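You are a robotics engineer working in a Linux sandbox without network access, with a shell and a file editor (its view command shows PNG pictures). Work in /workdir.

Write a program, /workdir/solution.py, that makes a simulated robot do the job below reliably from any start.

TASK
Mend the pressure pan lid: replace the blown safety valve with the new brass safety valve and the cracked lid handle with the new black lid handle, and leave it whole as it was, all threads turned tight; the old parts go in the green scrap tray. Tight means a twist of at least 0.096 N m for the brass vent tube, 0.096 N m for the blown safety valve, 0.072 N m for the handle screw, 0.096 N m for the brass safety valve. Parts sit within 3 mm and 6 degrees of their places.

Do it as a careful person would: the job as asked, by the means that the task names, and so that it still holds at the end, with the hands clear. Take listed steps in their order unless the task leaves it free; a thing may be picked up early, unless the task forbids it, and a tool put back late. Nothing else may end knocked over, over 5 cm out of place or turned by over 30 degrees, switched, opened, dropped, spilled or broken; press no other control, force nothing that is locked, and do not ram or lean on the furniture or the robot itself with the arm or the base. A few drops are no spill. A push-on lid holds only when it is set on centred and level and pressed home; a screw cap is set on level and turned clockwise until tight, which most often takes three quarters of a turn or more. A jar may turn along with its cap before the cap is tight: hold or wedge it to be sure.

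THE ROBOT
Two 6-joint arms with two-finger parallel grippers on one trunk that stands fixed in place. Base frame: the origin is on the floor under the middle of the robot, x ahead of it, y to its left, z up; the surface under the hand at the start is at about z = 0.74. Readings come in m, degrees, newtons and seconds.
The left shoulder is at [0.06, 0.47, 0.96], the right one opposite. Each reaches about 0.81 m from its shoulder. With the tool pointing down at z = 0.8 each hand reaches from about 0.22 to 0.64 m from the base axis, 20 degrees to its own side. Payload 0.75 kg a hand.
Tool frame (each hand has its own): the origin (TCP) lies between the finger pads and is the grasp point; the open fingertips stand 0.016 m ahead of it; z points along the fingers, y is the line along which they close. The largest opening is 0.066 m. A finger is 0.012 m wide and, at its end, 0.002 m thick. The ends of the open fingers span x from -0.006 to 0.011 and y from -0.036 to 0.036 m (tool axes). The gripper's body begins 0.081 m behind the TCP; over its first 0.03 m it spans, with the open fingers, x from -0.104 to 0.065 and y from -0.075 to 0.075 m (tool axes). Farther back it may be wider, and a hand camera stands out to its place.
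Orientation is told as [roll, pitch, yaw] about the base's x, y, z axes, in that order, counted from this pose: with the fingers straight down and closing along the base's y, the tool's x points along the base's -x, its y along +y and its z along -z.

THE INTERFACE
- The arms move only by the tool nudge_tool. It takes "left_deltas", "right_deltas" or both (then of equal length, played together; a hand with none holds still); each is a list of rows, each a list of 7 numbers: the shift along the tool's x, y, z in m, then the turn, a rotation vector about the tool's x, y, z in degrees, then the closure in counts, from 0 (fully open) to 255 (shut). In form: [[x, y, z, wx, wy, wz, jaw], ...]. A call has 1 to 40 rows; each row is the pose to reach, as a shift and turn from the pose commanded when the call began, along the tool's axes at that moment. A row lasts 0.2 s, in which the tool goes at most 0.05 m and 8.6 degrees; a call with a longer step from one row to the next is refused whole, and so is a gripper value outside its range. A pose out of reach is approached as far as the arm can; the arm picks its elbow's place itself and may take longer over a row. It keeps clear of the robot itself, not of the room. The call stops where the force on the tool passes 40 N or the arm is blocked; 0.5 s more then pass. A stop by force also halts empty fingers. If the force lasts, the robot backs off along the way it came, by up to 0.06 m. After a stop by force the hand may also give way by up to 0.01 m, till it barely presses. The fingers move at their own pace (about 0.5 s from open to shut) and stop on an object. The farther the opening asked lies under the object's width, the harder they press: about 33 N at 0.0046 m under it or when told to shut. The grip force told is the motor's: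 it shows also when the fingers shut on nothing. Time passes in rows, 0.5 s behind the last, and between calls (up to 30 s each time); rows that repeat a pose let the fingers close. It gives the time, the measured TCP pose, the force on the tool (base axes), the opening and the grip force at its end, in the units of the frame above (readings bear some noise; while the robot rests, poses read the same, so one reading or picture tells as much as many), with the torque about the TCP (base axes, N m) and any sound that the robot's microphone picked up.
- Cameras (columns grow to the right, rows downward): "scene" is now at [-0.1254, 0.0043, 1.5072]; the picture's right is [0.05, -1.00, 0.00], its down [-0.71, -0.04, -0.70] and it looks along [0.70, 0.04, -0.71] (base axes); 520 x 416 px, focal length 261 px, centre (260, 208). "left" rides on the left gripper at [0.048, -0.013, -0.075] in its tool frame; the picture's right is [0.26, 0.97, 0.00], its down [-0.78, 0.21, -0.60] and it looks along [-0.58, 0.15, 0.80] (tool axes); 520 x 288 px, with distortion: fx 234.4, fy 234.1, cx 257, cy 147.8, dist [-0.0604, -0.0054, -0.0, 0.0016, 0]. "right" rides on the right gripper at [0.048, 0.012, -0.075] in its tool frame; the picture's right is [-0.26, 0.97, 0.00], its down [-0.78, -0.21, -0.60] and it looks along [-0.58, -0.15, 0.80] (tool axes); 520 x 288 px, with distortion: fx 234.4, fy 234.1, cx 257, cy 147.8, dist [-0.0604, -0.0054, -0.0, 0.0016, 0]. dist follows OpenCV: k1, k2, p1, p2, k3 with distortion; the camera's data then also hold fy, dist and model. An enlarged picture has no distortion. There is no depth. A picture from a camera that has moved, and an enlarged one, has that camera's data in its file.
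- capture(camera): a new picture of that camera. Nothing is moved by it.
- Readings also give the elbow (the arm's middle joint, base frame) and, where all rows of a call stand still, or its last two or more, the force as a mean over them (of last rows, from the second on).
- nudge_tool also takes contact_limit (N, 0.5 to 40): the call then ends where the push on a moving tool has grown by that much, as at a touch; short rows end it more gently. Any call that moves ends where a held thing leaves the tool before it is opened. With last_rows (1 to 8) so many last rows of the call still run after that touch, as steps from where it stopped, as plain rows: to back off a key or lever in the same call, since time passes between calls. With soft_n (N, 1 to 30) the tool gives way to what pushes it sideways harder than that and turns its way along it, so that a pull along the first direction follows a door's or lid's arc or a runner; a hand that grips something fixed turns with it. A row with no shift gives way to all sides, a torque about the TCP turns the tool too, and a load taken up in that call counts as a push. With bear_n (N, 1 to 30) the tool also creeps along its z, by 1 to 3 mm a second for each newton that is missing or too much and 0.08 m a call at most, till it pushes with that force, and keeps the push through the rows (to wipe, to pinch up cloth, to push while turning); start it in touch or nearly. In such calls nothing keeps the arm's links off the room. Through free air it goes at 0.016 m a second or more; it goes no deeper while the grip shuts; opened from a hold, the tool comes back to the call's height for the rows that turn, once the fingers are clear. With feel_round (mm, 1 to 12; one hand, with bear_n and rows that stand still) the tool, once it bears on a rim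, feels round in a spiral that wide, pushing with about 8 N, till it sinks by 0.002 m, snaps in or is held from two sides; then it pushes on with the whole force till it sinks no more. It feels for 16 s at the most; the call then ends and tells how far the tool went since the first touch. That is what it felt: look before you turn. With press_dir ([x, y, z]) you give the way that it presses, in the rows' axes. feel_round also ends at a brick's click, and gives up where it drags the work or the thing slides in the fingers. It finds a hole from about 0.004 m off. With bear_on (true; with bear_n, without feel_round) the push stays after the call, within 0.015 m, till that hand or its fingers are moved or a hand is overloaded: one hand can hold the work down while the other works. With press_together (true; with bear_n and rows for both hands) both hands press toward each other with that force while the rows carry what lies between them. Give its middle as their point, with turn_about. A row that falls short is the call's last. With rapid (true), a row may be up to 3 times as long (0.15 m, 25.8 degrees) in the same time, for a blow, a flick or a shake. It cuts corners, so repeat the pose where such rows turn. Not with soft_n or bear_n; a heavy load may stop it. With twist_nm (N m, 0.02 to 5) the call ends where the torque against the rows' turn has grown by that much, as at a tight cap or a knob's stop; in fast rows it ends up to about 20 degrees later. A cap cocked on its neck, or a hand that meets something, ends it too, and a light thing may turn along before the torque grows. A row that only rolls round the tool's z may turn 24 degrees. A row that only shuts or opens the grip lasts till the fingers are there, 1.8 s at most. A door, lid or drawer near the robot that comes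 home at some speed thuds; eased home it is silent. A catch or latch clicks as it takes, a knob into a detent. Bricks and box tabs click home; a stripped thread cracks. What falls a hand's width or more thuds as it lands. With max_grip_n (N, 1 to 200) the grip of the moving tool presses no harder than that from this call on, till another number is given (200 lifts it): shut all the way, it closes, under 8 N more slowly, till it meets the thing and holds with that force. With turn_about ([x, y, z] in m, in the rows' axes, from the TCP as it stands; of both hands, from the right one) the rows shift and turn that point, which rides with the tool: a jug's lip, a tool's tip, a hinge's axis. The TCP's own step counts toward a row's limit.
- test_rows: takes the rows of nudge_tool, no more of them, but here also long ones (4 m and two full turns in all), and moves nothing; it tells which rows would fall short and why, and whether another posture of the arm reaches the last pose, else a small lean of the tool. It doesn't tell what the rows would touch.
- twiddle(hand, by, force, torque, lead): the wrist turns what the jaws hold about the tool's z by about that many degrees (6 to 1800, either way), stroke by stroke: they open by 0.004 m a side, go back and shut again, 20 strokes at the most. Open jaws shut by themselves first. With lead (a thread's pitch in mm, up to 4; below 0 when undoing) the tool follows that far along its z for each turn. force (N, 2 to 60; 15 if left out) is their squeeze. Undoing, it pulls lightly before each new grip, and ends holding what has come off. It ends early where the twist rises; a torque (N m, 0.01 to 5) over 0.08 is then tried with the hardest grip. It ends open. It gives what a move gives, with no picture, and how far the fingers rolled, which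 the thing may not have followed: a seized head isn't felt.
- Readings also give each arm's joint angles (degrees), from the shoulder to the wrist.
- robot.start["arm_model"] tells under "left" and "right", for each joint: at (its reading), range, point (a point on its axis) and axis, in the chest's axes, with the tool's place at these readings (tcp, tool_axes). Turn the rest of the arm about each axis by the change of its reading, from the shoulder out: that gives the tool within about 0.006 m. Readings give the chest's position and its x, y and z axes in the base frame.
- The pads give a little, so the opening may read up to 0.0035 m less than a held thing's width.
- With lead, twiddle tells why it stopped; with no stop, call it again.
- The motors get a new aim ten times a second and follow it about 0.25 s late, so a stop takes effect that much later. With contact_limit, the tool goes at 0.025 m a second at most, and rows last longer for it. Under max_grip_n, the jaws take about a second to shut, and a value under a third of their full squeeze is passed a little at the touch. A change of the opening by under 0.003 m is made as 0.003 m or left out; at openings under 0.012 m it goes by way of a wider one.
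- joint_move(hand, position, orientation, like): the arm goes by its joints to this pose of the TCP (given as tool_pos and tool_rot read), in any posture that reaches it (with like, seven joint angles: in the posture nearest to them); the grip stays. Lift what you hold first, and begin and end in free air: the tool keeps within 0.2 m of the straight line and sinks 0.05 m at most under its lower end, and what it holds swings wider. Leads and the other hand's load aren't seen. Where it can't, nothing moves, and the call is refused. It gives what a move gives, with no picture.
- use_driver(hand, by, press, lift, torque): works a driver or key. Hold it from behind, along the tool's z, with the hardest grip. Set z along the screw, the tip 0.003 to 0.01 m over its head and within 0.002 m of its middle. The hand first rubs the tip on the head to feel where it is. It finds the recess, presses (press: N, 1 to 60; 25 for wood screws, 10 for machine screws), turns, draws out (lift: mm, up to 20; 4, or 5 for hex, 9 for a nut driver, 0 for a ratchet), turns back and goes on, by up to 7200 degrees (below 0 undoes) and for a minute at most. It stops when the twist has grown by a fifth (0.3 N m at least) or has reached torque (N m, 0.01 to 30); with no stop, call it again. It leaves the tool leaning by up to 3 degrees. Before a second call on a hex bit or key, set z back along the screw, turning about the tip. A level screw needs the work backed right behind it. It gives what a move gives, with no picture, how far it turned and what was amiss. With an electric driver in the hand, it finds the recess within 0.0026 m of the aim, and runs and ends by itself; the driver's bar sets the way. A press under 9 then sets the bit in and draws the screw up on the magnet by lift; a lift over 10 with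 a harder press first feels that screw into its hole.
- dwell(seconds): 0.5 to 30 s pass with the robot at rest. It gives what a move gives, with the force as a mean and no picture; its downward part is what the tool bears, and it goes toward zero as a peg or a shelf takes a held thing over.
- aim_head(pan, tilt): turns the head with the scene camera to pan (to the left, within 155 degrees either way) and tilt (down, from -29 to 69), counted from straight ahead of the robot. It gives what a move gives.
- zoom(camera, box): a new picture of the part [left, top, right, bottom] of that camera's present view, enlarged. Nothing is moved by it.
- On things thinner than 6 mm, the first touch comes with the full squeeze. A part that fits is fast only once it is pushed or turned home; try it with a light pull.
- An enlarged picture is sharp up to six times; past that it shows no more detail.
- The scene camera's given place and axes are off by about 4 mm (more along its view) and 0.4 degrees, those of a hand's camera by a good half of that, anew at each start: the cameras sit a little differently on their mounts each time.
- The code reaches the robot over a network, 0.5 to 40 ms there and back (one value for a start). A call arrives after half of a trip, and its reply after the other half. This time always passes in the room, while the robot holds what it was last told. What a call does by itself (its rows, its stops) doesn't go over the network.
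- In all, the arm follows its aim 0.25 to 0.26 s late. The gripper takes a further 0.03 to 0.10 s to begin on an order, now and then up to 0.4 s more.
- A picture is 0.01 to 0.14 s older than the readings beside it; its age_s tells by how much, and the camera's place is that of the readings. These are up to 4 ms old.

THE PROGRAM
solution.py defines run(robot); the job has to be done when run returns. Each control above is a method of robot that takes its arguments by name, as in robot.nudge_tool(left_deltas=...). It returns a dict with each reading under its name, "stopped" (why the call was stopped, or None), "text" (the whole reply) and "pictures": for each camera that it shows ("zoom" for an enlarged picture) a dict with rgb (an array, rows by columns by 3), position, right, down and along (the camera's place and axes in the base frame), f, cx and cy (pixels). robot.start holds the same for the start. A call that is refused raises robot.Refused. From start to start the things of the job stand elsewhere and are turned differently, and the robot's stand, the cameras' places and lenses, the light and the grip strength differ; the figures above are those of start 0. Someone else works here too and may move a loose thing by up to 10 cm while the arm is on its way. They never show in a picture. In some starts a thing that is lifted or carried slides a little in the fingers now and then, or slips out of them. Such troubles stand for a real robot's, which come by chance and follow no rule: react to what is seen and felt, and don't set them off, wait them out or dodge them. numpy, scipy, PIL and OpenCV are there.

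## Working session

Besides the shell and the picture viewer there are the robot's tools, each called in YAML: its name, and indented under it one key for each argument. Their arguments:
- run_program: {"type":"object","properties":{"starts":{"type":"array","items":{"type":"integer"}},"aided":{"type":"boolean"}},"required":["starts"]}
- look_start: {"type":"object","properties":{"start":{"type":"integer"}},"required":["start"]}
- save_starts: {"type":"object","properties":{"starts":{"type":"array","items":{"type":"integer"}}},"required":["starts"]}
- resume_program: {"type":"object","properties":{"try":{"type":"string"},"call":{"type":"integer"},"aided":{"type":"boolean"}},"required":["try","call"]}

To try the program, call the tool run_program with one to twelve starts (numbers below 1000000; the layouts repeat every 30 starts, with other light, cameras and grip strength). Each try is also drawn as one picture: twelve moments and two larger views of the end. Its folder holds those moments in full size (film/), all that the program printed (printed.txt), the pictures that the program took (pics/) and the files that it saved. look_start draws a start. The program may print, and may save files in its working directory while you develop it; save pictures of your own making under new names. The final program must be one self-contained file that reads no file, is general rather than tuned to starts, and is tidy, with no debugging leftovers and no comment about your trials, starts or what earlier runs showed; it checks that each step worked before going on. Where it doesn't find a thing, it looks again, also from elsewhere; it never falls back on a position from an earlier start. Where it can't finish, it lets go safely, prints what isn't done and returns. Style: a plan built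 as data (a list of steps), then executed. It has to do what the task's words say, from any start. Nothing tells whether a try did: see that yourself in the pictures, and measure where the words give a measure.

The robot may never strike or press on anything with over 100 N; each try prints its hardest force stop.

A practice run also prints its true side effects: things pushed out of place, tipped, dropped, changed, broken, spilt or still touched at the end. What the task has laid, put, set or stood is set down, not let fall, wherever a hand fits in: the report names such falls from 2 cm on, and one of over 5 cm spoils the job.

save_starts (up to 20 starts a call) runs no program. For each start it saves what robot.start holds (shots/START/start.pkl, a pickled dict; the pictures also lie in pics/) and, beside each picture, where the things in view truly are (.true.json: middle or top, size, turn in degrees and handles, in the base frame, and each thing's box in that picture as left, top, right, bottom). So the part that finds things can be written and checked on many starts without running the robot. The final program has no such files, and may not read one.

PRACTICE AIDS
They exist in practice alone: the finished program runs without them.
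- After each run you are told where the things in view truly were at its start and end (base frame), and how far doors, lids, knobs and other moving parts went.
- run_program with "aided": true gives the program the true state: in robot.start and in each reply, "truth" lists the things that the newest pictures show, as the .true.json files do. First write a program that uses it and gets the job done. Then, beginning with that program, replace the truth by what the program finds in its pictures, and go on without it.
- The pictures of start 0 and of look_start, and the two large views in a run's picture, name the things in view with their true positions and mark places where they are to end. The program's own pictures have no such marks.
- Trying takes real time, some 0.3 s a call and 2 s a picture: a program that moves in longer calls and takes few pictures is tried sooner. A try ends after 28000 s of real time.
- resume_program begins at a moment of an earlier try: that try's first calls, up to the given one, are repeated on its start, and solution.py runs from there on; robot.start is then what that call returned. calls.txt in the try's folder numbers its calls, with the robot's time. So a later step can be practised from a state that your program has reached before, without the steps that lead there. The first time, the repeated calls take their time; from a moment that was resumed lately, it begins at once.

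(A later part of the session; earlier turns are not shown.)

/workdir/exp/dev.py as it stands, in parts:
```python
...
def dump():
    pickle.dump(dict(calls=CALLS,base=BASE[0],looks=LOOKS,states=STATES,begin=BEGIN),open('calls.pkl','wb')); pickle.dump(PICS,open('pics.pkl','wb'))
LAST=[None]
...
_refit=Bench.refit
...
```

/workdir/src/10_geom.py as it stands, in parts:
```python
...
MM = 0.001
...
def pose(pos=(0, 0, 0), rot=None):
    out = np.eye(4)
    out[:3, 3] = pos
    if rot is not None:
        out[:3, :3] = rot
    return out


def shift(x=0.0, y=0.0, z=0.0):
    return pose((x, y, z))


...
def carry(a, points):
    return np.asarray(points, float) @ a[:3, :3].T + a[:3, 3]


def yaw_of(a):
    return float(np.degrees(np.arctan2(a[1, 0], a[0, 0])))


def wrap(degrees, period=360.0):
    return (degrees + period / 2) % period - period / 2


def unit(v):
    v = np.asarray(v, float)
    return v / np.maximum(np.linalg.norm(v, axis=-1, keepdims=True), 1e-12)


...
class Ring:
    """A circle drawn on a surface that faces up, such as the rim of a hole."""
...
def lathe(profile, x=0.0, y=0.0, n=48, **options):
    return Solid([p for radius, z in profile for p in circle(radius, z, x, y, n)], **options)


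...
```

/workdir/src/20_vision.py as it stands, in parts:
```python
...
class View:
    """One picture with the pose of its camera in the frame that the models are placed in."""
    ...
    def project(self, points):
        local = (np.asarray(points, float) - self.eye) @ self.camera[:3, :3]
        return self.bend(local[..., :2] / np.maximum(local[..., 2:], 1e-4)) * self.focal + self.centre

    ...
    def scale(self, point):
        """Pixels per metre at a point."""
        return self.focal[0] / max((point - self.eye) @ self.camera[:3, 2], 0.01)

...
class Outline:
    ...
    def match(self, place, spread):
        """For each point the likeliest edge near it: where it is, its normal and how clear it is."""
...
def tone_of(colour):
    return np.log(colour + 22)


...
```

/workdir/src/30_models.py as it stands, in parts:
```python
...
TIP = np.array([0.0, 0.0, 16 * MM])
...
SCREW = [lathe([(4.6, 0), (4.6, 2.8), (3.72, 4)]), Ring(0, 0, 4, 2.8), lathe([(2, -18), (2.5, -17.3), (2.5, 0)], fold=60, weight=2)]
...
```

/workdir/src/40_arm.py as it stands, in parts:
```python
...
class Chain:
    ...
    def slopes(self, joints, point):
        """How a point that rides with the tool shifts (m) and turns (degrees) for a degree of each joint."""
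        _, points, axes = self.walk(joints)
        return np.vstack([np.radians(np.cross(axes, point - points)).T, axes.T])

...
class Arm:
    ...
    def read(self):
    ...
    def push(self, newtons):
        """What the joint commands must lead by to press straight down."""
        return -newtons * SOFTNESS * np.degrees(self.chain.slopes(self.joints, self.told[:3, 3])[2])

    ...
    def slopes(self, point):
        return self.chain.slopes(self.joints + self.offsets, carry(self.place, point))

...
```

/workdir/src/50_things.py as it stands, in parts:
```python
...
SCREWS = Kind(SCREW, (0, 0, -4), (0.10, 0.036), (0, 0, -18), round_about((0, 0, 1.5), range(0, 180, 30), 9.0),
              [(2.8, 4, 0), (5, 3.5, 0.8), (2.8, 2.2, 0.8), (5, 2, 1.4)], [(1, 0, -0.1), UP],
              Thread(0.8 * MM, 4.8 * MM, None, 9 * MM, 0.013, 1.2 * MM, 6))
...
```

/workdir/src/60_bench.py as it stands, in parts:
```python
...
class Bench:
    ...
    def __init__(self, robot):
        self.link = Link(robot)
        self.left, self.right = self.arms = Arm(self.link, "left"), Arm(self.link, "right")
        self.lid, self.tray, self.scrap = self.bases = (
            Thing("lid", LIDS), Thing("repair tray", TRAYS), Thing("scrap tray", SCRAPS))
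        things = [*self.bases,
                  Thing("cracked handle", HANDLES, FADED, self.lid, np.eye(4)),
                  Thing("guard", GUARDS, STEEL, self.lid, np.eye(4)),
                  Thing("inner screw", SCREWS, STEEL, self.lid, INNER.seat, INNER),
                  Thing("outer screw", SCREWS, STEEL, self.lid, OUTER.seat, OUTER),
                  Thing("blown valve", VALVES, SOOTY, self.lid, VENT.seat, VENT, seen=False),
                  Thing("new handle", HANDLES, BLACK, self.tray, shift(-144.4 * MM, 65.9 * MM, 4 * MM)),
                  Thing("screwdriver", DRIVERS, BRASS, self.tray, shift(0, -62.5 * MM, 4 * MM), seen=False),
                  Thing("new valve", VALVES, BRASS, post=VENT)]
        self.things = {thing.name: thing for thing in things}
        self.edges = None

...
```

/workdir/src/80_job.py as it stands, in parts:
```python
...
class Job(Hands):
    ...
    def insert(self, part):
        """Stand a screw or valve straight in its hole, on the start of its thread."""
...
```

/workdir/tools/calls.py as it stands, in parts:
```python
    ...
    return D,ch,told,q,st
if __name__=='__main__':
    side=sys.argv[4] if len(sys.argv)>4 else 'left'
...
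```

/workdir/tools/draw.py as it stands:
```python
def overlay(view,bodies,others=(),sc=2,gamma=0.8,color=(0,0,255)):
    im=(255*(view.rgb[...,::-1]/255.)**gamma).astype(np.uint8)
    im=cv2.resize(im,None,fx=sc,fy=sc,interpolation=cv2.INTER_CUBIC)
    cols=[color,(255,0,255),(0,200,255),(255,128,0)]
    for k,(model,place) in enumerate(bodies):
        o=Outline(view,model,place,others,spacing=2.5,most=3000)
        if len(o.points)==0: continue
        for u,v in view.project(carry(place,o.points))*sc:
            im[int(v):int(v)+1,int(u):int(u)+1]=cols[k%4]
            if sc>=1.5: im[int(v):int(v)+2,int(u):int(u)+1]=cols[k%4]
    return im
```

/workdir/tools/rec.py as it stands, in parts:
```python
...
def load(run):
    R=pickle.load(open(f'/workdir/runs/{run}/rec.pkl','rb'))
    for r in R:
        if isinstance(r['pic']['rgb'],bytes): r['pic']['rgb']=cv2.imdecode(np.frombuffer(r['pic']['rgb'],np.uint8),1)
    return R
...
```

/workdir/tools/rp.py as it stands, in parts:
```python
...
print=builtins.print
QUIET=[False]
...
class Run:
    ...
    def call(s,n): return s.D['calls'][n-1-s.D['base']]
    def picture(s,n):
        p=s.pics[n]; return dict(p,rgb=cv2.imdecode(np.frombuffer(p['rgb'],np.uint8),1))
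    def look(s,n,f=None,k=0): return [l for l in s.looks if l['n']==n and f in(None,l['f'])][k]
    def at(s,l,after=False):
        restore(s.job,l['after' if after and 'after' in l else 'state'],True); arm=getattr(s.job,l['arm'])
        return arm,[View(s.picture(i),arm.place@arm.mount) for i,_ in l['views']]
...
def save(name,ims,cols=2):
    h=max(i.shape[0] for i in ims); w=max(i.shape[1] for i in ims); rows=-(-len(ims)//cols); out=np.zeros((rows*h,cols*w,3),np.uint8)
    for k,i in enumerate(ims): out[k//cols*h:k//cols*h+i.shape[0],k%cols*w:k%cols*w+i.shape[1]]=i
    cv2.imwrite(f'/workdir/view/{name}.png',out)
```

```bash
cd /workdir; cat src/20_vision.py
```

```text
# ---------------------------------------------------------------- pictures and edge fitting

GOOD, FAIR = 0.55, 0.35
score_of, cost_of = attrgetter("score"), attrgetter("cost")


class View:
    """One picture with the pose of its camera in the frame that the models are placed in."""

    def __init__(self, picture, camera=None):
        self.rgb = np.asarray(picture["rgb"])
        self.height, self.width = self.rgb.shape[:2]
        axes = np.array([picture["right"], picture["down"], picture["along"]], float).T
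        u, _, v = np.linalg.svd(axes)
        self.camera = pose(picture["position"], u @ v) if camera is None else camera
        self.focal = np.array([picture["f"], picture.get("fy") or picture["f"]], float)
        self.centre = np.array([picture["cx"], picture["cy"]], float)
        dist = picture.get("dist")
        self.dist = np.zeros(5) if dist is None else np.asarray(dist, float)
        self.smooth = cv2.GaussianBlur(self.rgb.astype(np.float32), (0, 0), 0.8)

    @property
    def eye(self):
        return self.camera[:3, 3]

    def bend(self, xy):
        k1, k2, p1, p2, k3 = self.dist
        x, y = xy[..., 0], xy[..., 1]
        r2 = np.minimum(x * x + y * y, 3.0)
        gain = 1 + r2 * (k1 + r2 * (k2 + r2 * k3))
        return np.stack([x * gain + 2 * p1 * x * y + p2 * (r2 + 2 * x * x),
                         y * gain + p1 * (r2 + 2 * y * y) + 2 * p2 * x * y], -1)

    def project(self, points):
        local = (np.asarray(points, float) - self.eye) @ self.camera[:3, :3]
        return self.bend(local[..., :2] / np.maximum(local[..., 2:], 1e-4)) * self.focal + self.centre

    def rays(self, pixels):
        seen = (np.asarray(pixels, float) - self.centre) / self.focal
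        xy = seen.copy()
        for _ in range(8):
            xy += seen - self.bend(xy)
        return np.concatenate([xy, np.ones_like(xy[..., :1])], -1) @ self.camera[:3, :3].T

    def at_height(self, pixels, z):
        rays = self.rays(pixels)
        return self.eye + rays * (z - self.eye[2]) / np.minimum(rays[..., 2:], -1e-6)

    def scale(self, point):
        """Pixels per metre at a point."""
        return self.focal[0] / max((point - self.eye) @ self.camera[:3, 2], 0.01)

    def inside(self, pixels, margin=0.0):
        return ((pixels > margin) & (pixels < np.array([self.width, self.height]) - margin)).all(-1)

    def from_above(self, middle, half, grain):
        """The same picture as a camera here that looks straight down shows it, round a point."""
        focal, size = (self.eye[2] - middle[2]) / grain, int(2 * half / grain)
        centre = size / 2 + (middle - self.eye)[[1, 0]] / grain
        data = dict(position=self.eye, right=(0, -1, 0), down=(-1, 0, 0), along=-UP, f=focal, cx=centre[0], cy=centre[1])
        grid = np.stack(np.meshgrid(np.arange(size), np.arange(size)), -1) + 0.5
        points = View(dict(data, rgb=self.rgb)).at_height(grid, middle[2])
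        return View(dict(data, rgb=self.read(self.rgb, self.project(points))))

    def read(self, image, pixels):
        where = (np.asarray(pixels) - 0.5).astype(np.float32)
        return cv2.remap(image, where[..., 0], where[..., 1], cv2.INTER_LINEAR, borderMode=cv2.BORDER_REPLICATE)


class Outline:
    """Points on those edges of a placed model that a view shows, in the model's frame."""

    def __init__(self, view, model, place, others=(), spacing=4.0, most=700):
        eye = carry(inv(place), view.eye)
        starts, ends, weights = [], [], []
        for part in model:
            if part.weight > 0:
                a, b = part.edges(eye)
                starts.append(a), ends.append(b), weights.append(np.full(len(a), part.weight))
        starts, ends, weights = (np.concatenate(x) for x in (starts, ends, weights))
        a, b = view.project(carry(place, starts)), view.project(carry(place, ends))
        size = np.array([view.width, view.height])
        outside = (np.maximum(a, b) < 0).any(1) | (np.minimum(a, b) > size).any(1)
        lengths = np.where(outside, 0.0, np.minimum(np.linalg.norm(b - a, axis=1), 2000.0))
        total = np.cumsum(lengths)
        marks = np.arange(0.5, total[-1] if len(total) else 0.0, max(spacing, lengths.sum() / (2 * most)))
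        edge = np.searchsorted(total, marks)
        along = (1 - (total[edge] - marks) / lengths[edge])[:, None]
        points = starts[edge] + along * (ends - starts)[edge]
        keep = view.inside(view.project(carry(place, points)), 3)
        keep &= ~hidden(view.eye, carry(place, points), [(model, place)], -0.12 * MM)
        for other, where, margin in others:
            keep &= ~hidden(view.eye, carry(place, points), [(other, where)], margin)
        self.view = view
        self.points, self.weights = points[keep], weights[edge][keep]
        self.tangents = unit((ends - starts)[edge][keep])

    def in_picture(self, place):
        pixels = self.view.project(carry(place, self.points))
        along = unit(self.view.project(carry(place, self.points + 1e-4 * self.tangents)) - pixels)
        return pixels, along, along[:, ::-1] * (1, -1)

    def evidence(self, place):
        """For each point, how clearly an edge there stands out from the picture's grain."""
        pixels, along, across = self.in_picture(place)
        line = pixels[:, None] + across[:, None] * np.arange(-10, 11)[:, None]
        tone = tone_of(sum(self.view.read(self.view.smooth, line + 1.5 * k * along[:, None]) for k in range(-2, 3)) / 5)
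        strength = np.sqrt(((tone[:, 2:] - tone[:, :-2]) ** 2).mean(2))
        return np.clip((strength[:, 8:11].max(1) - 0.012) / (2 * np.median(strength, axis=1) + 0.008) - 0.5, 0, 1)

    def match(self, place, spread):
        """For each point the likeliest edge near it: where it is, its normal and how clear it is."""
        reach = int(np.clip(2.5 * spread, 3, 40)) + 2
        pixels, along, across = self.in_picture(place)
        line = pixels[:, None] + across[:, None] * np.arange(-reach - 1, reach + 2)[:, None]
        colour = sum(self.view.read(self.view.smooth, line + step * along[:, None]) for step in (-1.5, 0, 1.5)) / 3
        strength, steep = (np.sqrt(((x[:, 2:] - x[:, :-2]) ** 2).mean(2)) for x in (tone_of(colour), colour))
        strength *= self.view.inside(line[:, 1:-1], 1)
        mid, before, after = strength[:, 3:-3], strength[:, 2:-4], strength[:, 4:-2]
        clear = np.clip(mid - 0.025, 0, None) / (mid + 0.06) * (mid >= before) * (mid > after)
        best = (clear * np.exp(-0.5 * (np.arange(3 - reach, reach - 2) / spread) ** 2)).argmax(1)
        rows, top = np.arange(len(pixels)), best + 3
        for _ in range(2):
            top = top - 1 + np.stack([steep[rows, top + k] for k in (-1, 0, 1)]).argmax(0)
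        before, mid, after = (steep[rows, top + k] for k in (-1, 0, 1))
        offsets = top - reach + np.clip(0.5 * (after - before) / np.maximum(2 * mid - before - after, 1e-6), -0.5, 0.5)
        return pixels + across * offsets[:, None], across, clear[rows, best]


def tone_of(colour):
    return np.log(colour + 22)


def tinted(colour, tint):
    """Which colours lie within a tint: the ranges of its warmth, its greenness and its brightness."""
    red, green, blue = np.moveaxis(np.log(colour + 8), -1, 0)
    traits = np.stack([red - blue, green - (red + blue) / 2, colour.mean(-1)], -1)
    return ((traits > np.min(tint, 1)) & (traits < np.max(tint, 1))).all(-1)


def hidden(eye, points, bodies, margin):
    out = np.zeros(len(points), bool)
    for model, place in bodies:
        back = inv(place)
        local_eye, local = carry(back, eye), carry(back, points)
        for part in model:
            if part.blocks and len(points):
                out |= part.hides(local_eye, local, margin)
    return out


Rider = namedtuple("Rider", "model seat expected doubt about")
Fit = namedtuple("Fit", "place score count doubt seats", defaults=(0.0, 0, None, ()))


def doubts(shift_by, turn_by, axes=np.eye(3)):
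    """The covariance of a place that is unsure along (m) and round (degrees) three axes."""
    both = np.kron(np.eye(2), axes)
    return both @ np.diag(np.r_[np.broadcast_to(shift_by, 3), np.broadcast_to(turn_by, 3)] ** 2 + 1e-12) @ both.T


def fit(views, model, place, doubt, about=(0, 0, 0), others=(), start=2.0 * MM, expected=None, riders=()):
    """Slide a model onto its edges, and with it the `riders` that have some play on it. `doubt` is how far it
    may stray from `expected`, along and round its own axes at the point `about`; `start` is how far off its
    edges may be at first. The score is the share of the edges that the pictures confirm."""
    bodies = [Rider(model, place, place if expected is None else expected, doubt, np.asarray(about, float)), *riders]
    seats, slack = [body.seat for body in bodies], np.linalg.cholesky(block_diag(*(body.doubt for body in bodies)))
    for step, share in enumerate((1, 1, 0.7, 0.5, 0.35, 0.25, 0.15, 0.1, 0.05, 0, 0)):
        places = [seats[0]] + [seats[0] @ seat for seat in seats[1:]]
        if step % 4 == 0:
            near = [(body.model, where, 0.0) for body, where in zip(bodies, places)]
            outlines = [(k, Outline(view, body.model or view.model, places[k], [*others, *near[:k], *near[k + 1:]]))
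                        for view in views for k, body in enumerate(bodies)]
            outlines = [(k, outline) for k, outline in outlines if len(outline.points) > 3]
        if not outlines:
            return Fit(place)
        rows = []
        for k, outline in outlines:
            view, points = outline.view, carry(places[k], outline.points)
            scale, pixels = view.scale(carry(places[0], about)), view.project(points)
            spread = max(share * start * scale, 1.0, 0.2 * MM * scale)
            goal, across, clear = outline.match(places[k], spread)
            pull = ((view.project(points + 1e-5 * np.eye(3)[:, None]) - pixels) * across).sum(2).T / 1e-5
            slope = np.zeros((len(points), len(bodies), 2, 3))
            for j in {0, k}:
                lever = points - carry(places[j], bodies[j].about)
                slope[:, j] = np.stack([pull, np.radians(np.cross(lever, pull))], 1) @ places[j][:3, :3]
            worth = min(0.15, 50 / sum(len(other.points) for _, other in outlines if other.view is view))
            rows.append((slope.reshape(len(points), -1), ((goal - pixels) * across).sum(1), clear * outline.weights,
                         outline.weights, np.full(len(points), spread), np.full(len(points), worth)))
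        slope, miss, weight, full, spread, worth = (np.concatenate(column) for column in zip(*rows))
        strayed = np.concatenate([twist_of(inv(body.expected) @ seat, body.about) for body, seat in zip(bodies, seats)])
        move, scaled = np.zeros(len(slack)), slope @ slack
        for _ in range(4):
            trust = worth * weight / (spread ** 2 * 0.5 + (miss - slope @ move) ** 2)
            left = np.linalg.inv(scaled.T @ (scaled * trust[:, None]) + np.eye(len(slack)))
            move = slack @ left @ (scaled.T @ (trust * miss) - np.linalg.solve(slack, strayed))
        seats = [seat @ twist(part, body.about) for body, seat, part in zip(bodies, seats, move.reshape(-1, 6))]
    score = (np.minimum(weight * 2, full) * (np.abs(miss - slope @ move) < 1.2 * spread)).sum() / full.sum()
    return Fit(seats[0], float(score), len(miss), (slack @ left @ slack.T)[:6, :6], seats[1:])


def responses(view, shrink):
    """For eight directions, how clearly an edge runs across each at every pixel of the shrunk picture."""
    small = cv2.resize(tone_of(view.smooth), None, fx=1 / shrink, fy=1 / shrink, interpolation=cv2.INTER_AREA)
    gx, gy = (cv2.Sobel(small, cv2.CV_32F, dx, 1 - dx) / 4 for dx in (1, 0))
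    xx, xy, yy = (gx * gx).mean(2), (gx * gy).mean(2), (gy * gy).mean(2)
    strength = np.sqrt(xx + yy)
    clear = np.clip(strength - 0.02, 0, None) / (strength + 0.07)
    maps = []
    for a in np.arange(8) * np.pi / 8:
        share = (xx * np.cos(a) ** 2 + xy * np.sin(2 * a) + yy * np.sin(a) ** 2) / (xx + yy + 1e-9)
        maps.append((clear * (share ** 3 - 0.3)).astype(np.float32))
    return maps


def seek(view, model, places, reach, about=(0, 0, 0), others=(), grain=0.8 * MM, keep=3, level=False, apart=0.0,
         patch=None):
    """Slide the outline of each trial place across the picture by up to `reach`, at its distance or else
    `level`. Gives the best scores with their places, which lie `apart` from each other or stem from different
    trials. A `patch` is points inside the model and a mask of where the picture has their colour."""
    scale = view.scale(carry(places[0], about))
    shrink = max(1, int(round(grain * scale)))
    span = int(np.ceil(reach * scale / shrink))
    maps = responses(view, shrink)
    if patch:
        maps.append(cv2.resize(patch[1].astype(np.float32), maps[0].shape[::-1], interpolation=cv2.INTER_AREA))
    maps = [np.pad(m, span + 1) for m in maps]
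    found, blot = [], max(2, int(apart * scale / shrink))
    for place in places:
        outline = Outline(view, model, place, others, spacing=max(3.0, 1.5 * shrink), most=250)
        if len(outline.points) < 8:
            continue
        pixels, _, across = outline.in_picture(place)
        bins = np.round(np.arctan2(across[:, 1], across[:, 0]) * 8 / np.pi).astype(int) % 8
        marks = list(zip(pixels, bins, outline.weights / outline.weights.sum()))
        if patch:
            inner = view.project(carry(place, patch[0]))
            marks += [(pixel, 8, 0.25 / len(inner)) for pixel in inner[view.inside(inner, 1)]]
        total = np.zeros((2 * span + 1,) * 2, np.float32)
        for pixel, k, weight in marks:
            u, v = (pixel / shrink).astype(int) + 1
            total += weight * maps[k][v:v + 2 * span + 1, u:u + 2 * span + 1]
        for _ in range(keep if apart or len(places) < 12 else 1):
            v, u = np.unravel_index(total.argmax(), total.shape)
            point = carry(place, about)
            pixel = view.project(point) + (np.array([u, v]) - span) * shrink
            there = (view.at_height(pixel, point[2]) if level
                     else view.eye + view.rays(pixel) * view.focal[0] / view.scale(point))
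            found.append((float(total[v, u]), pose(there - point) @ place))
            total[max(v - blot, 0):v + blot + 1, max(u - blot, 0):u + blot + 1] = -1
    best = []
    for score, place in sorted(found, key=lambda f: -f[0]):
        if len(best) < keep and all(np.linalg.norm(carry(place, about) - carry(other, about)) >= apart for _, other in best):
            best.append((score, place))
    return best


def find(views, model, place, doubt, about, others, riders=()):
    """Seek a model as far round a place as the doubt allows, then fit it."""
    spread, whole = np.sqrt(np.diag(doubt)), model + [part for rider in riders for part in moved(rider.model, rider.seat)]
    reach = max(min(3 * spread[:3].max(), 35 * MM), 2 * spread[:3].max(), 3 * MM)
    shown = views[0].height / views[0].scale(carry(place, about))
    size = min(max(np.abs(part.points - about).max() for part in whole), shown / 2)
    grain = max(reach / 14, np.radians(spread[3:].max()) * size / 12, 0.3 * MM)
    pitch = np.degrees(2.5 * grain / size)
    turns = np.array(list(product(*(range(-steps, steps + 1) for steps in (2.5 * spread[3:] / pitch).astype(int)))))
    turns = turns if len(turns) < 150 else turns[np.count_nonzero(turns, axis=1) < 2]
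    trials = [place @ twist(np.r_[0, 0, 0, pitch * steps], about) for steps in turns]
    peaks = [start for _, start in seek(views[0], whole, trials, reach, about, others, grain, keep=2)]
    starts = [(start, 4 * grain) for start in [place] + peaks[:1]] + [(start, 1.7 * grain) for start in peaks]
    return max((fit(views, model, start, doubt, about, others, min(off, 0.15 * size), place, riders) for start, off in starts),
               key=score_of)


def find_any(views, model, place, guesses, about, others, riders=()):
    """`find` with ever wider doubts, till the fit is good. Gives the best fit and which doubt led to it."""
    fits = []
    for doubt in guesses:
        fits.append(find(views, model, place, doubt, about, others, riders))
        if fits[-1].score > GOOD:
            break
    which = int(np.argmax([seen.score - 0.04 * k for k, seen in enumerate(fits)]))
    return fits[which], which
```

```bash
cd /workdir; cat > /tmp/w/d1.py <<'E'
# dataset of engage looks at screws: image, camera, head pose, truth yaw and z
import sys,re; sys.path.insert(0,'/workdir/tools')
from rp import *
QUIET[0]=True
out=[]
for f in sorted(glob.glob('/workdir/runs/03[05]_*/log.txt')):
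    name=f.split('/')[-2]; R=Run(name); step=None; lines=open(f).read().split('\n'); last=None
    for i,l in enumerate(lines):
        m=re.match(r'#\d+ STEP (\d+)',l)
        if m: step=int(m[1])
        m=re.match(r'#(\d+)   refit l (\w+ screw) (\S+) .* TRUE (\d+) (-?\d+) (\d+) y(-?\d+) t(\d+)',l)
        if m: last=m
        m=re.match(r'#(\d+)   engage (\d+) rise (\S+) wound (\S+)',l)
        if m and step in(2,3,17,18,19,20) and last and last[1]==m[1]:
            lk=R.look(int(m[1]),'refit'); arm,views=R.at(lk,True); part=R.job.things[last[2]]
            v=max(views,key=lambda v:v.scale(part.focus))
            out.append(dict(run=name,n=int(m[1]),step=step,part=last[2],z=int(last[6]),yaw=int(last[7]),pic=R.picture(v.id),camera=v.camera,place=part.place,lid=R.job.lid.place,seat=part.seat,wrench='turn_between' in lines[i+1],tb=float(lines[i+1].split()[-1]) if 'turn_between' in lines[i+1] else None,wound=int(m[4])))
pickle.dump(out,open('/tmp/w/heads.pkl','wb')); print(len(out))
E
python3 /tmp/w/d1.py
```

```text
1160
```

```bash
cd /workdir; cat > /tmp/w/d2.py <<'E'
import sys,re; sys.path.insert(0,'/workdir/tools')
from rp import *
D=pickle.load(open('/tmp/w/heads.pkl','rb'))
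def patch(d,half=5.5,n=110):
    v=View(d['pic'],d['camera']); head=pose(carry(d['place'],(0,0,4*MM)),d['lid'][:3,:3])
    g=np.linspace(-half,half,n)*MM; pts=np.stack([*np.meshgrid(g,-g),np.zeros((n,n))],-1)
    return v.read(v.rgb,v.project(carry(head,pts)))
if __name__=='__main__':
    ims=[]
    for run,step in (('035_start35',20),('035_start38',2),('035_start63',2),('030_start30',2),('030_start8',20),('035_start77',20),('035_start45',20),('035_start46',20),('035_start36',19)):
        ds=[d for d in D if d['run']==run and d['step']==step][:17]; row=[]
        for d in ds:
            im=patch(d)[...,::-1].copy(); cv2.putText(im,'%d %s'%(wrap(d['yaw']-yaw_of(d['lid'])),'' if d['tb'] is None else int(d['tb'])),(2,12),0,0.42,(0,255,255),1); row.append(im)
        ims+=row+[np.zeros_like(row[0])]*(17-len(row))
    save('d2',ims,17)
E
python3 /tmp/w/d2.py
```

```text
(no output)
```

View /workdir/view/d2.png

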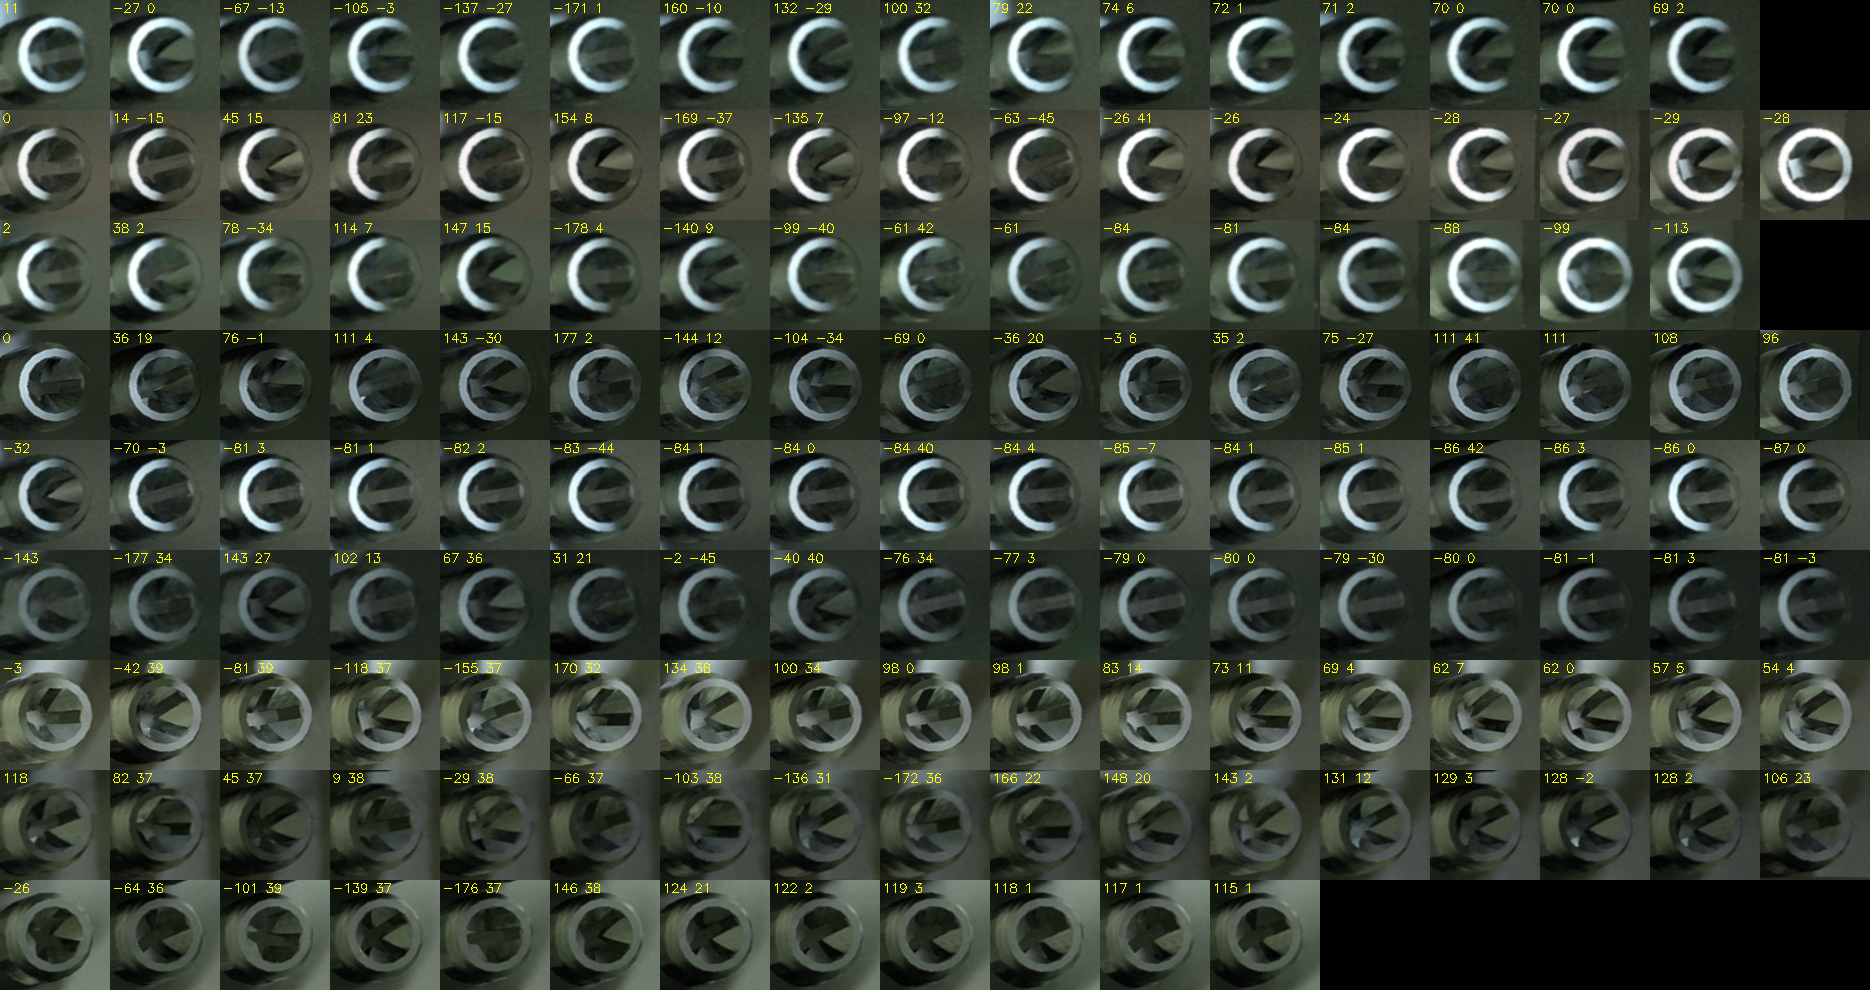

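```bash
cd /workdir; cat > /tmp/w/d3.py <<'E'
exec(open('/tmp/w/d2.py').read().split("if __name__")[0])
pairs=[(a,b) for a,b in zip(D,D[1:]) if a['run']==b['run'] and a['step']==b['step'] and b['wrench']]
def feat(d,s1,s2,n=64,half=3.2):
    v=View(d['pic'],d['camera']); head=pose(carry(d['place'],(0,0,4*MM)),d['lid'][:3,:3])
    g=np.linspace(-half,half,n)*MM; pts=np.stack([*np.meshgrid(g,g),np.zeros((n,n))],-1)
    t=tone_of(v.read(v.smooth,v.project(carry(head,pts))))
    return t
def like(a,b,rad,s1,s2,off=0):
    n=64; g=np.linspace(-3.2,3.2,n); X,Y=np.meshgrid(g,g); m=(np.hypot(X-off,Y)<rad).astype(np.float32)
    f=[]
    for t in (a,b):
        mm=(np.hypot(X,Y)<2.6).astype(np.float32)[...,None]
        lo=cv2.GaussianBlur(t*mm,(0,0),s2)/(cv2.GaussianBlur(mm,(0,0),s2)[...,None]+1e-6)
        f.append(((cv2.GaussianBlur(t,(0,0),s1) if s1 else t)-lo).astype(np.float32))
    k=5
    r=cv2.matchTemplate(f[0],f[1][k:-k,k:-k].copy(),cv2.TM_CCORR_NORMED,mask=np.repeat(m[k:-k,k:-k,None],3,2))
    return r.max()
F={id(d):feat(d,0,0) for p in pairs for d in p}
tr=np.array([abs(wrap((a['yaw']-yaw_of(a['lid']))-(b['yaw']-yaw_of(b['lid'])))) for a,b in pairs]); outer=np.array([a['part']=='outer screw' for a,b in pairs])
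print(len(pairs),np.histogram(tr,[0,2.5,5,8,12,20,28,50])[0])
for rad,s1,s2 in ((2.2,0,4),(2.2,1,4),(2.2,1,8),(2.0,1,6),(2.0,0,2.5),(1.8,1,4)):
    L=np.array([like(F[id(a)],F[id(b)],rad,s1,s2) for a,b in pairs]); print(rad,s1,s2)
    for lo,hi in ((0,2.5),(2.5,5),(5,8),(8,12),(12,20),(20,28),(28,50)):
        s=(tr>=lo)&(tr<hi); print('   %2d-%2d'%(lo,hi),np.round(np.percentile(L[s],[0,5,25,50,75,95,100])*100).astype(int))
E
python3 /tmp/w/d3.py
```

```text
372 [106  12   7   6  15   7 219]
2.2 0 4
    0- 2 [22 70 83 87 91 95 96]
    2- 5 [19 44 74 80 85 92 93]
    5- 8 [63 65 72 78 83 87 87]
    8-12 [56 57 63 67 70 73 74]
   12-20 [36 36 50 56 62 70 70]
   20-28 [16 17 28 36 43 48 49]
   28-50 [-2  3 10 16 29 51 63]
2.2 1 4
    0- 2 [26 72 84 88 92 95 97]
    2- 5 [20 46 76 82 87 93 94]
    5- 8 [66 68 74 81 85 88 89]
    8-12 [60 62 67 71 74 77 78]
   12-20 [37 38 55 61 65 73 73]
   20-28 [16 17 29 40 47 52 52]
   28-50 [-1  2 10 17 32 55 66]
2.2 1 8
    0- 2 [24 77 89 93 95 98 99]
    2- 5 [15 51 83 86 93 94 96]
    5- 8 [73 74 77 88 92 93 93]
    8-12 [75 76 80 81 84 87 87]
   12-20 [50 50 61 71 77 81 88]
   20-28 [21 23 39 51 58 68 70]
   28-50 [-9  4 15 27 51 74 83]
2.0 1 6
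    0- 2 [25 77 89 92 95 97 98]
    2- 5 [16 49 82 85 91 95 96]
    5- 8 [72 73 78 88 90 92 92]
    8-12 [74 75 79 79 83 86 87]
   12-20 [50 50 64 72 76 81 86]
   20-28 [24 24 37 51 58 66 68]
   28-50 [-9  4 15 26 48 73 82]
2.0 0 2.5
    0- 2 [15 66 79 85 89 93 95]
    2- 5 [24 42 66 77 84 90 90]
    5- 8 [63 65 72 73 78 82 83]
    8-12 [50 51 55 60 64 67 68]
   12-20 [33 36 43 48 57 64 65]
   20-28 [11 14 25 31 35 39 40]
   28-50 [ 1  5 11 16 25 43 54]
1.8 1 4
    0- 2 [28 74 86 90 94 96 97]
    2- 5 [21 45 77 85 88 94 95]
    5- 8 [70 72 80 84 86 89 90]
    8-12 [70 70 71 75 77 82 83]
   12-20 [50 52 59 68 71 78 79]
   20-28 [19 21 35 48 54 60 61]
   28-50 [-9  3 14 22 40 65 75]
```

```bash
cd /workdir; cat > /tmp/w/d4.py <<'E'
import sys,re; sys.path.insert(0,'/workdir/tools')
from rp import *
QUIET[0]=True
D=pickle.load(open('/tmp/w/heads.pkl','rb'))
sel={}
for d in D:
    if d['z']==785 and (d['wound']>2110 and d['step']<4 or d['step']>18 and d['wound']>2280): sel.setdefault((d['run'],d['part'],d['step']>4,0),[]).append(d)
    if d['z']==790 and d['wound']<=0: sel.setdefault((d['run'],d['part'],d['step']>4,4.8),[]).append(d)
variants=[(4.5,3.64,2.75,2.8),(4.53,3.66,2.77,2.8),(4.56,3.68,2.78,2.8),(4.6,3.64,2.75,2.8),(4.5,3.72,2.8,2.8),(4.6,3.72,2.8,2.8)]
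res={}; runs={}
for key,ds in sel.items():
    d=ds[-1]
    if key[0] not in runs: runs={key[0]:Run(key[0])}
    R=runs[key[0]]; lk=R.look(d['n'],'refit')
    for var in variants:
        SCREWS.model=[lathe([(var[0],0),(var[0],var[3]),(var[1],4)]),Ring(0,0,4,var[2]),SCREW[2]]
        arm,views=R.at(lk); part=R.job.things[d['part']]
        part.seat=shift(0,0,key[3]*MM)@part.post.seat
        _refit(R.job,arm,views,part,lk['slacks'])
        res.setdefault((var,key[1],key[3]),[]).append(np.r_[(part.seat-part.post.seat)[:3,3]*1e3-(0,0,key[3]),LAST[0][0]])
np.set_printoptions(precision=2)
for k in sorted(res): a=np.array(res[k]); print(k,len(a),'mean',a.mean(0),'sd',a.std(0)[:3],'z range',a[:,2].min().round(1),a[:,2].max().round(1))
E
python3 /tmp/w/d4.py
```

```text
Traceback (most recent call last):
  File "/tmp/w/d4.py", line 19, in <module>
    _refit(R.job,arm,views,part,lk['slacks'])
    ^^^^^^
NameError: name '_refit' is not defined
```

```bash
cd /workdir; sed -i 's/_refit(R.job,arm,views,part,lk\[.slacks.\])/R.job.refit(arm,views,part,lk["slacks"]); LOOKS.clear()/' /tmp/w/d4.py; time python3 /tmp/w/d4.py
```

```text
((4.5, 3.64, 2.75, 2.8), 'inner screw', 0) 29 mean [-0.19 -0.02  0.32  0.87] sd [0.14 0.12 0.22] z range -0.0 0.9
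((4.5, 3.64, 2.75, 2.8), 'inner screw', 4.8) 33 mean [-0.27  0.04  0.37  0.87] sd [0.31 0.31 0.37] z range -0.6 1.0
((4.5, 3.64, 2.75, 2.8), 'outer screw', 0) 29 mean [-0.07 -0.01  0.52  0.87] sd [0.07 0.1  0.16] z range 0.2 0.9
((4.5, 3.64, 2.75, 2.8), 'outer screw', 4.8) 34 mean [-0.26 -0.07  0.54  0.88] sd [0.17 0.3  0.59] z range -2.7 1.2
((4.5, 3.72, 2.8, 2.8), 'inner screw', 0) 29 mean [-0.04  0.02  0.03  0.87] sd [0.14 0.12 0.2 ] z range -0.4 0.5
((4.5, 3.72, 2.8, 2.8), 'inner screw', 4.8) 33 mean [-0.15  0.07  0.1   0.88] sd [0.3  0.31 0.42] z range -1.0 0.7
((4.5, 3.72, 2.8, 2.8), 'outer screw', 0) 29 mean [0.07 0.01 0.31 0.88] sd [0.06 0.09 0.18] z range 0.0 0.7
((4.5, 3.72, 2.8, 2.8), 'outer screw', 4.8) 34 mean [-0.13 -0.04  0.33  0.88] sd [0.27 0.29 0.33] z range -1.3 0.9
((4.53, 3.66, 2.77, 2.8), 'inner screw', 0) 29 mean [-0.1   0.01  0.11  0.86] sd [0.13 0.12 0.21] z range -0.3 0.6
((4.53, 3.66, 2.77, 2.8), 'inner screw', 4.8) 33 mean [-0.16  0.07  0.16  0.87] sd [0.3  0.31 0.38] z range -0.9 0.8
((4.53, 3.66, 2.77, 2.8), 'outer screw', 0) 29 mean [ 0.01 -0.    0.41  0.87] sd [0.06 0.09 0.16] z range 0.1 0.9
((4.53, 3.66, 2.77, 2.8), 'outer screw', 4.8) 34 mean [-0.17 -0.04  0.44  0.88] sd [0.18 0.32 0.4 ] z range -1.6 1.1
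((4.56, 3.68, 2.78, 2.8), 'inner screw', 0) 29 mean [-0.02  0.03 -0.08  0.86] sd [0.13 0.12 0.22] z range -0.5 0.4
((4.56, 3.68, 2.78, 2.8), 'inner screw', 4.8) 33 mean [-0.04  0.11 -0.07  0.87] sd [0.3  0.31 0.38] z range -1.2 0.6
((4.56, 3.68, 2.78, 2.8), 'outer screw', 0) 29 mean [0.06 0.01 0.33 0.86] sd [0.04 0.09 0.19] z range 0.1 1.0
((4.56, 3.68, 2.78, 2.8), 'outer screw', 4.8) 34 mean [-0.07 -0.02  0.3   0.87] sd [0.19 0.32 0.38] z range -1.6 1.0
((4.6, 3.64, 2.75, 2.8), 'inner screw', 0) 29 mean [-0.04  0.02 -0.06  0.84] sd [0.14 0.12 0.23] z range -0.4 0.5
((4.6, 3.64, 2.75, 2.8), 'inner screw', 4.8) 33 mean [ 0.02  0.12 -0.16  0.86] sd [0.28 0.32 0.42] z range -1.3 0.7
((4.6, 3.64, 2.75, 2.8), 'outer screw', 0) 29 mean [ 0.05 -0.    0.36  0.86] sd [0.05 0.09 0.2 ] z range 0.0 0.9
((4.6, 3.64, 2.75, 2.8), 'outer screw', 4.8) 34 mean [-0.06 -0.02  0.33  0.88] sd [0.22 0.32 0.36] z range -1.4 1.1
((4.6, 3.72, 2.8, 2.8), 'inner screw', 0) 29 mean [ 0.11  0.07 -0.37  0.86] sd [0.13 0.12 0.22] z range -0.8 0.1
((4.6, 3.72, 2.8, 2.8), 'inner screw', 4.8) 33 mean [ 0.14  0.15 -0.4   0.87] sd [0.28 0.32 0.41] z range -1.5 0.3
((4.6, 3.72, 2.8, 2.8), 'outer screw', 0) 29 mean [0.17 0.02 0.16 0.87] sd [0.04 0.09 0.21] z range -0.1 0.9
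((4.6, 3.72, 2.8, 2.8), 'outer screw', 4.8) 34 mean [0.06 0.   0.11 0.87] sd [0.3  0.3  0.26] z range -1.0 0.7
real	4m9.355s
user	4m0.105s
sys	0m1.070s
```

```bash
cd /workdir; for f in runs/03[05]_*/log.txt; do awk -v f=$(basename $(dirname $f)) '/STEP/{s=$3} /PLUGGED .* screw/{p=$NF; on=(s==15||s==16)} on&&/refit l (inner|outer) screw/&&/on lid/{sub(/.*moved.*on lid/,""); printf "%s S%s plugged %s -> %s\n",f,s,p,$0; on=0} /TAKE/{on=0}' $f; done; for f in runs/03[05]_*/log.txt; do awk -v f=$(basename $(dirname $f)) '/STEP/{s=$3; n=0} (s==17||s==18)&&/refit l (inner|outer) screw/{z=$(NF-2); t=$NF} (s==17||s==18)&&/engage/{ if(n==0) printf "\n%s S%s ",f,s; n++; printf "%s/%s(%s,%s) ",$5,$7,z,t}' $f; done
```

```text
035_start35 S15 plugged 0.5 ->  [86.7 -0.4 56.9] y-89 t2 TRUE 431 127 790 y-17 t0
035_start35 S16 plugged 0.6 ->  [110.1  -0.9  56.8] y-179 t1 TRUE 435 102 790 y-10 t0
035_start36 S15 plugged 0.2 ->  [86.4 -0.1 57. ] y-149 t1 TRUE 353 63 790 y-58 t0
035_start36 S16 plugged 0.6 ->  [110.2   3.5  55.8] y-179 t0 TRUE 335 44 791 y46 t18
035_start36 S16 plugged 0.9 ->  [110.1  -1.1  56.4] y90 t1 TRUE 335 44 790 y-6 t0
035_start43 S15 plugged 0.5 ->  [85.5 -2.9 56.6] y0 t2 TRUE 372 39 790 y-83 t16
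035_start43 S15 plugged 2.9 ->  [84.9 -1.1 57. ] y149 t1 TRUE 370 40 792 y61 t2
035_start43 S15 plugged 1.9 ->  [86.1 -0.7 56.7] y149 t0 TRUE 370 40 790 y60 t0
035_start43 S16 plugged -0.9 ->  [110.2  -0.4  56.8] y-29 t0 TRUE 359 18 790 y89 t0
035_start45 S15 plugged -0.3 ->  [85.8  0.2 56.6] y0 t0 TRUE 452 121 790 y-135 t0
035_start45 S16 plugged 0.2 ->  [110.1   0.   56.6] y-30 t0 TRUE 441 99 790 y-16 t0
035_start46 S15 plugged 0.3 ->  [85.8  0.1 56.1] y59 t1 TRUE 402 100 790 y168 t0
035_start46 S16 plugged 0.2 ->  [110.   -0.1  56.6] y-90 t1 TRUE 390 79 790 y14 t0
035_start77 S15 plugged -0.7 ->  [86.1 -0.7 56.7] y60 t0 TRUE 376 54 790 y-44 t0
035_start77 S16 plugged -0.0 ->  [110.8   0.5  56.5] y150 t0 TRUE 372 31 790 y-173 t0

030_start32 S17 5.8/0(790,t0) 4.8/350(789,t0) 4.3/730(788,t0) 4.0/1009(788,t0) 2.9/1146(787,t0) 2.0/1526(786,t0) 1.5/1906(785,t0) 
030_start32 S18 5.8/0(790,t0) 5.1/317(789,t0) 4.2/629(788,t0) 3.4/1009(787,t0) 2.6/1389(787,t0) 1.8/1769(786,t0) 
030_start33 S17 6.5/0(790,t9) 
030_start37 S17 5.6/0(790,t0) 4.8/380(789,t0) 4.4/760(788,t0) 3.8/965(788,t0) 2.6/1255(787,t0) 1.7/1635(786,t0) 0.7/2015(785,t0) 
030_start37 S18 5.5/0(790,t0) 4.6/380(789,t0) 4.1/760(788,t0) 3.2/1122(787,t0) 2.3/1502(787,t0) 1.8/1882(786,t0) 
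030_start8 S17 5.8/0(790,t0) 4.9/313(789,t0) 4.6/693(788,t0) 3.4/894(787,t0) 2.3/1274(787,t0) 1.3/1654(786,t0) 
030_start8 S18 6.1/0(790,t0) 4.9/217(789,t0) 4.3/597(788,t0) 3.5/977(787,t0) 2.6/1357(786,t0) 1.7/1737(786,t0) 
035_start35 S17 5.5/0(790,t0) 4.6/380(789,t0) 3.9/760(788,t0) 3.1/1140(787,t0) 2.2/1520(787,t0) 1.5/1900(786,t0) 
035_start35 S18 4.5/0(790,t4) 4.0/380(789,t0) 2.8/760(788,t0) 2.1/1140(787,t0) 1.5/1520(787,t0) 0.5/1900(786,t0) 
035_start36 S17 4.9/0(790,t0) 4.5/380(789,t0) 3.6/760(788,t0) 2.8/1140(787,t0) 2.0/1520(787,t0) 
035_start36 S17 0.9/1900(786,t0) 
035_start36 S18 4.0/0(790,t0) 3.6/380(789,t0) 2.7/760(788,t0) 2.1/1140(787,t0) 1.2/1520(786,t0) 0.1/1900(786,t0) 
035_start43 S17 4.8/0(790,t0) 4.2/380(789,t0) 3.3/760(788,t0) 2.6/1140(787,t0) 
035_start43 S17 1.6/1520(787,t0) 
035_start43 S17 0.7/1900(786,t0) 
035_start43 S18 4.5/0(790,t0) 3.8/380(789,t0) 3.1/760(788,t0) 2.2/1140(787,t0) 1.3/1520(787,t0) 0.5/1900(786,t0) 
035_start45 S17 4.7/0(790,t0) 4.1/380(789,t0) 3.3/760(788,t0) 2.7/1140(787,t0) 1.8/1520(787,t0) 1.0/1900(786,t0) 
035_start45 S18 4.6/0(790,t0) 3.7/380(789,t0) 2.9/760(788,t0) 2.2/1140(787,t0) 1.8/1520(786,t0) 0.8/1900(786,t0) 
035_start46 S17 4.8/0(790,t0) 4.0/380(789,t0) 3.3/760(788,t0) 2.4/1140(787,t0) 1.5/1520(787,t0) 0.9/1900(786,t0) 
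035_start46 S18 4.3/0(790,t0) 3.5/380(789,t0) 2.8/760(788,t0) 2.0/1140(787,t0) 1.2/1520(787,t0) 0.6/1900(786,t0) 
035_start77 S17 4.7/0(790,t0) 4.3/380(789,t0) 3.5/760(788,t0) 2.7/1140(787,t0) 1.9/1520(787,t0) 1.2/1900(786,t0) 
035_start77 S18 4.4/0(790,t0) 3.8/380(789,t0) 3.0/760(788,t0) 1.9/1140(787,t0) 1.0/1520(786,t0) 0.2/1900(786,t0) 
```

```bash
cd /workdir; cat > /tmp/w/s1.py <<'E'
import sys,re; sys.path.insert(0,'/workdir/tools')
from rp import *
QUIET[0]=True
np.set_printoptions(precision=2,suppress=True,linewidth=200)
G={}
for f in sorted(glob.glob('/workdir/runs/035_*/log.txt')):
    name=f.split('/')[-2]; R=Run(name); arm=R.job.left; step=None
    for l in open(f):
        m=re.match(r'#\d+ STEP (\d+)',l)
        if m: step=int(m[1])
        m=re.match(r'#(\d+)     sink (\d) left (\S+)',l)
        if m and int(m[2])>0 and step in(2,3,15,16,19,20):
            n,k,left=int(m[1]),int(m[2]),float(m[3])
            qs=[]
            p=[j for j in range(n-k,n-k-6,-1) if 'left_tool_pos' in R.call(j)['reply']][0]
            for j in [p]+list(range(n-k+1,n+1)):
                R.job.link.now=R.call(j)['reply']; arm.read(); qs.append((arm.joints.copy(),carry(arm.told,TIP),arm.force.copy()))
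            out=unit((qs[0][1]-arm.chain.points[0])*(1,1,0))
            for j in range(k):
                d=(qs[j+1][1]-qs[j][1])*1e3
                G.setdefault(('plug' if step in(15,16) else 'engage',j,'stuck' if left>1 else 'free'),[]).append(np.r_[qs[j+1][0]-qs[j][0],d@out,d[2],qs[j+1][2]@out,qs[j+1][2][2]])
for k in sorted(G): a=np.array(G[k]); print(k,len(a),'\n   mean',a.mean(0),'\n   sd  ',a.std(0))
print(arm.slopes(TIP)[:3]*1e3,out,arm.push(1))
E
python3 /tmp/w/s1.py
```

```text
('engage', 0, 'free') 181 
   mean [ 0.    0.13  0.01  0.   -0.04 -0.02 -0.29 -1.19 -3.31  2.64] 
   sd   [0.03 0.16 0.1  0.12 0.21 0.16 0.86 1.35 3.55 1.19]
('engage', 0, 'stuck') 505 
   mean [-0.    0.04  0.02  0.01 -0.11 -0.01  0.19 -0.41 -2.48  3.29] 
   sd   [0.03 0.07 0.09 0.11 0.2  0.15 0.59 0.56 3.92 1.48]
('engage', 1, 'free') 156 
   mean [-0.    0.04 -0.01  0.    0.01 -0.02 -0.11 -0.34 -3.09  3.41] 
   sd   [0.02 0.07 0.07 0.06 0.11 0.09 0.37 0.56 3.82 1.64]
('engage', 1, 'stuck') 505 
   mean [-0.    0.02 -0.01  0.   -0.01  0.01  0.03 -0.11 -2.62  3.92] 
   sd   [0.02 0.04 0.07 0.07 0.14 0.1  0.33 0.21 3.7  1.72]
('plug', 0, 'free') 54 
   mean [-0.    0.49  0.05  0.   -0.16  0.   -1.17 -4.02 -3.33  2.63] 
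   sd   [0.03 0.33 0.1  0.15 0.2  0.17 1.2  2.56 3.3  1.48]
('plug', 0, 'stuck') 81 
   mean [-0.01  0.3   0.02  0.02 -0.12 -0.01 -0.45 -2.72 -3.74  4.23] 
   sd   [0.04 0.22 0.14 0.16 0.24 0.14 1.09 1.87 3.78 1.91]
('plug', 1, 'free') 29 
   mean [-0.01  0.08 -0.02  0.05 -0.   -0.02 -0.09 -0.53 -3.49  3.34] 
   sd   [0.03 0.07 0.07 0.08 0.1  0.09 0.27 0.57 3.21 2.84]
('plug', 1, 'stuck') 81 
   mean [-0.01  0.04 -0.05  0.03 -0.04 -0.03  0.31 -0.16 -3.14  5.04] 
   sd   [0.04 0.06 0.12 0.09 0.22 0.11 0.68 0.37 3.36 2.07]
[[-7.98 -1.8  -3.52 -2.49 -2.37  0.  ]
 [-5.85  2.35  4.59 -2.01  2.88 -0.  ]
 [-0.   -9.89 -5.37  0.2  -0.55  0.  ]] [ 0.59 -0.81 -0.  ] [ 0.    0.12  0.05 -0.    0.   -0.  ]
```

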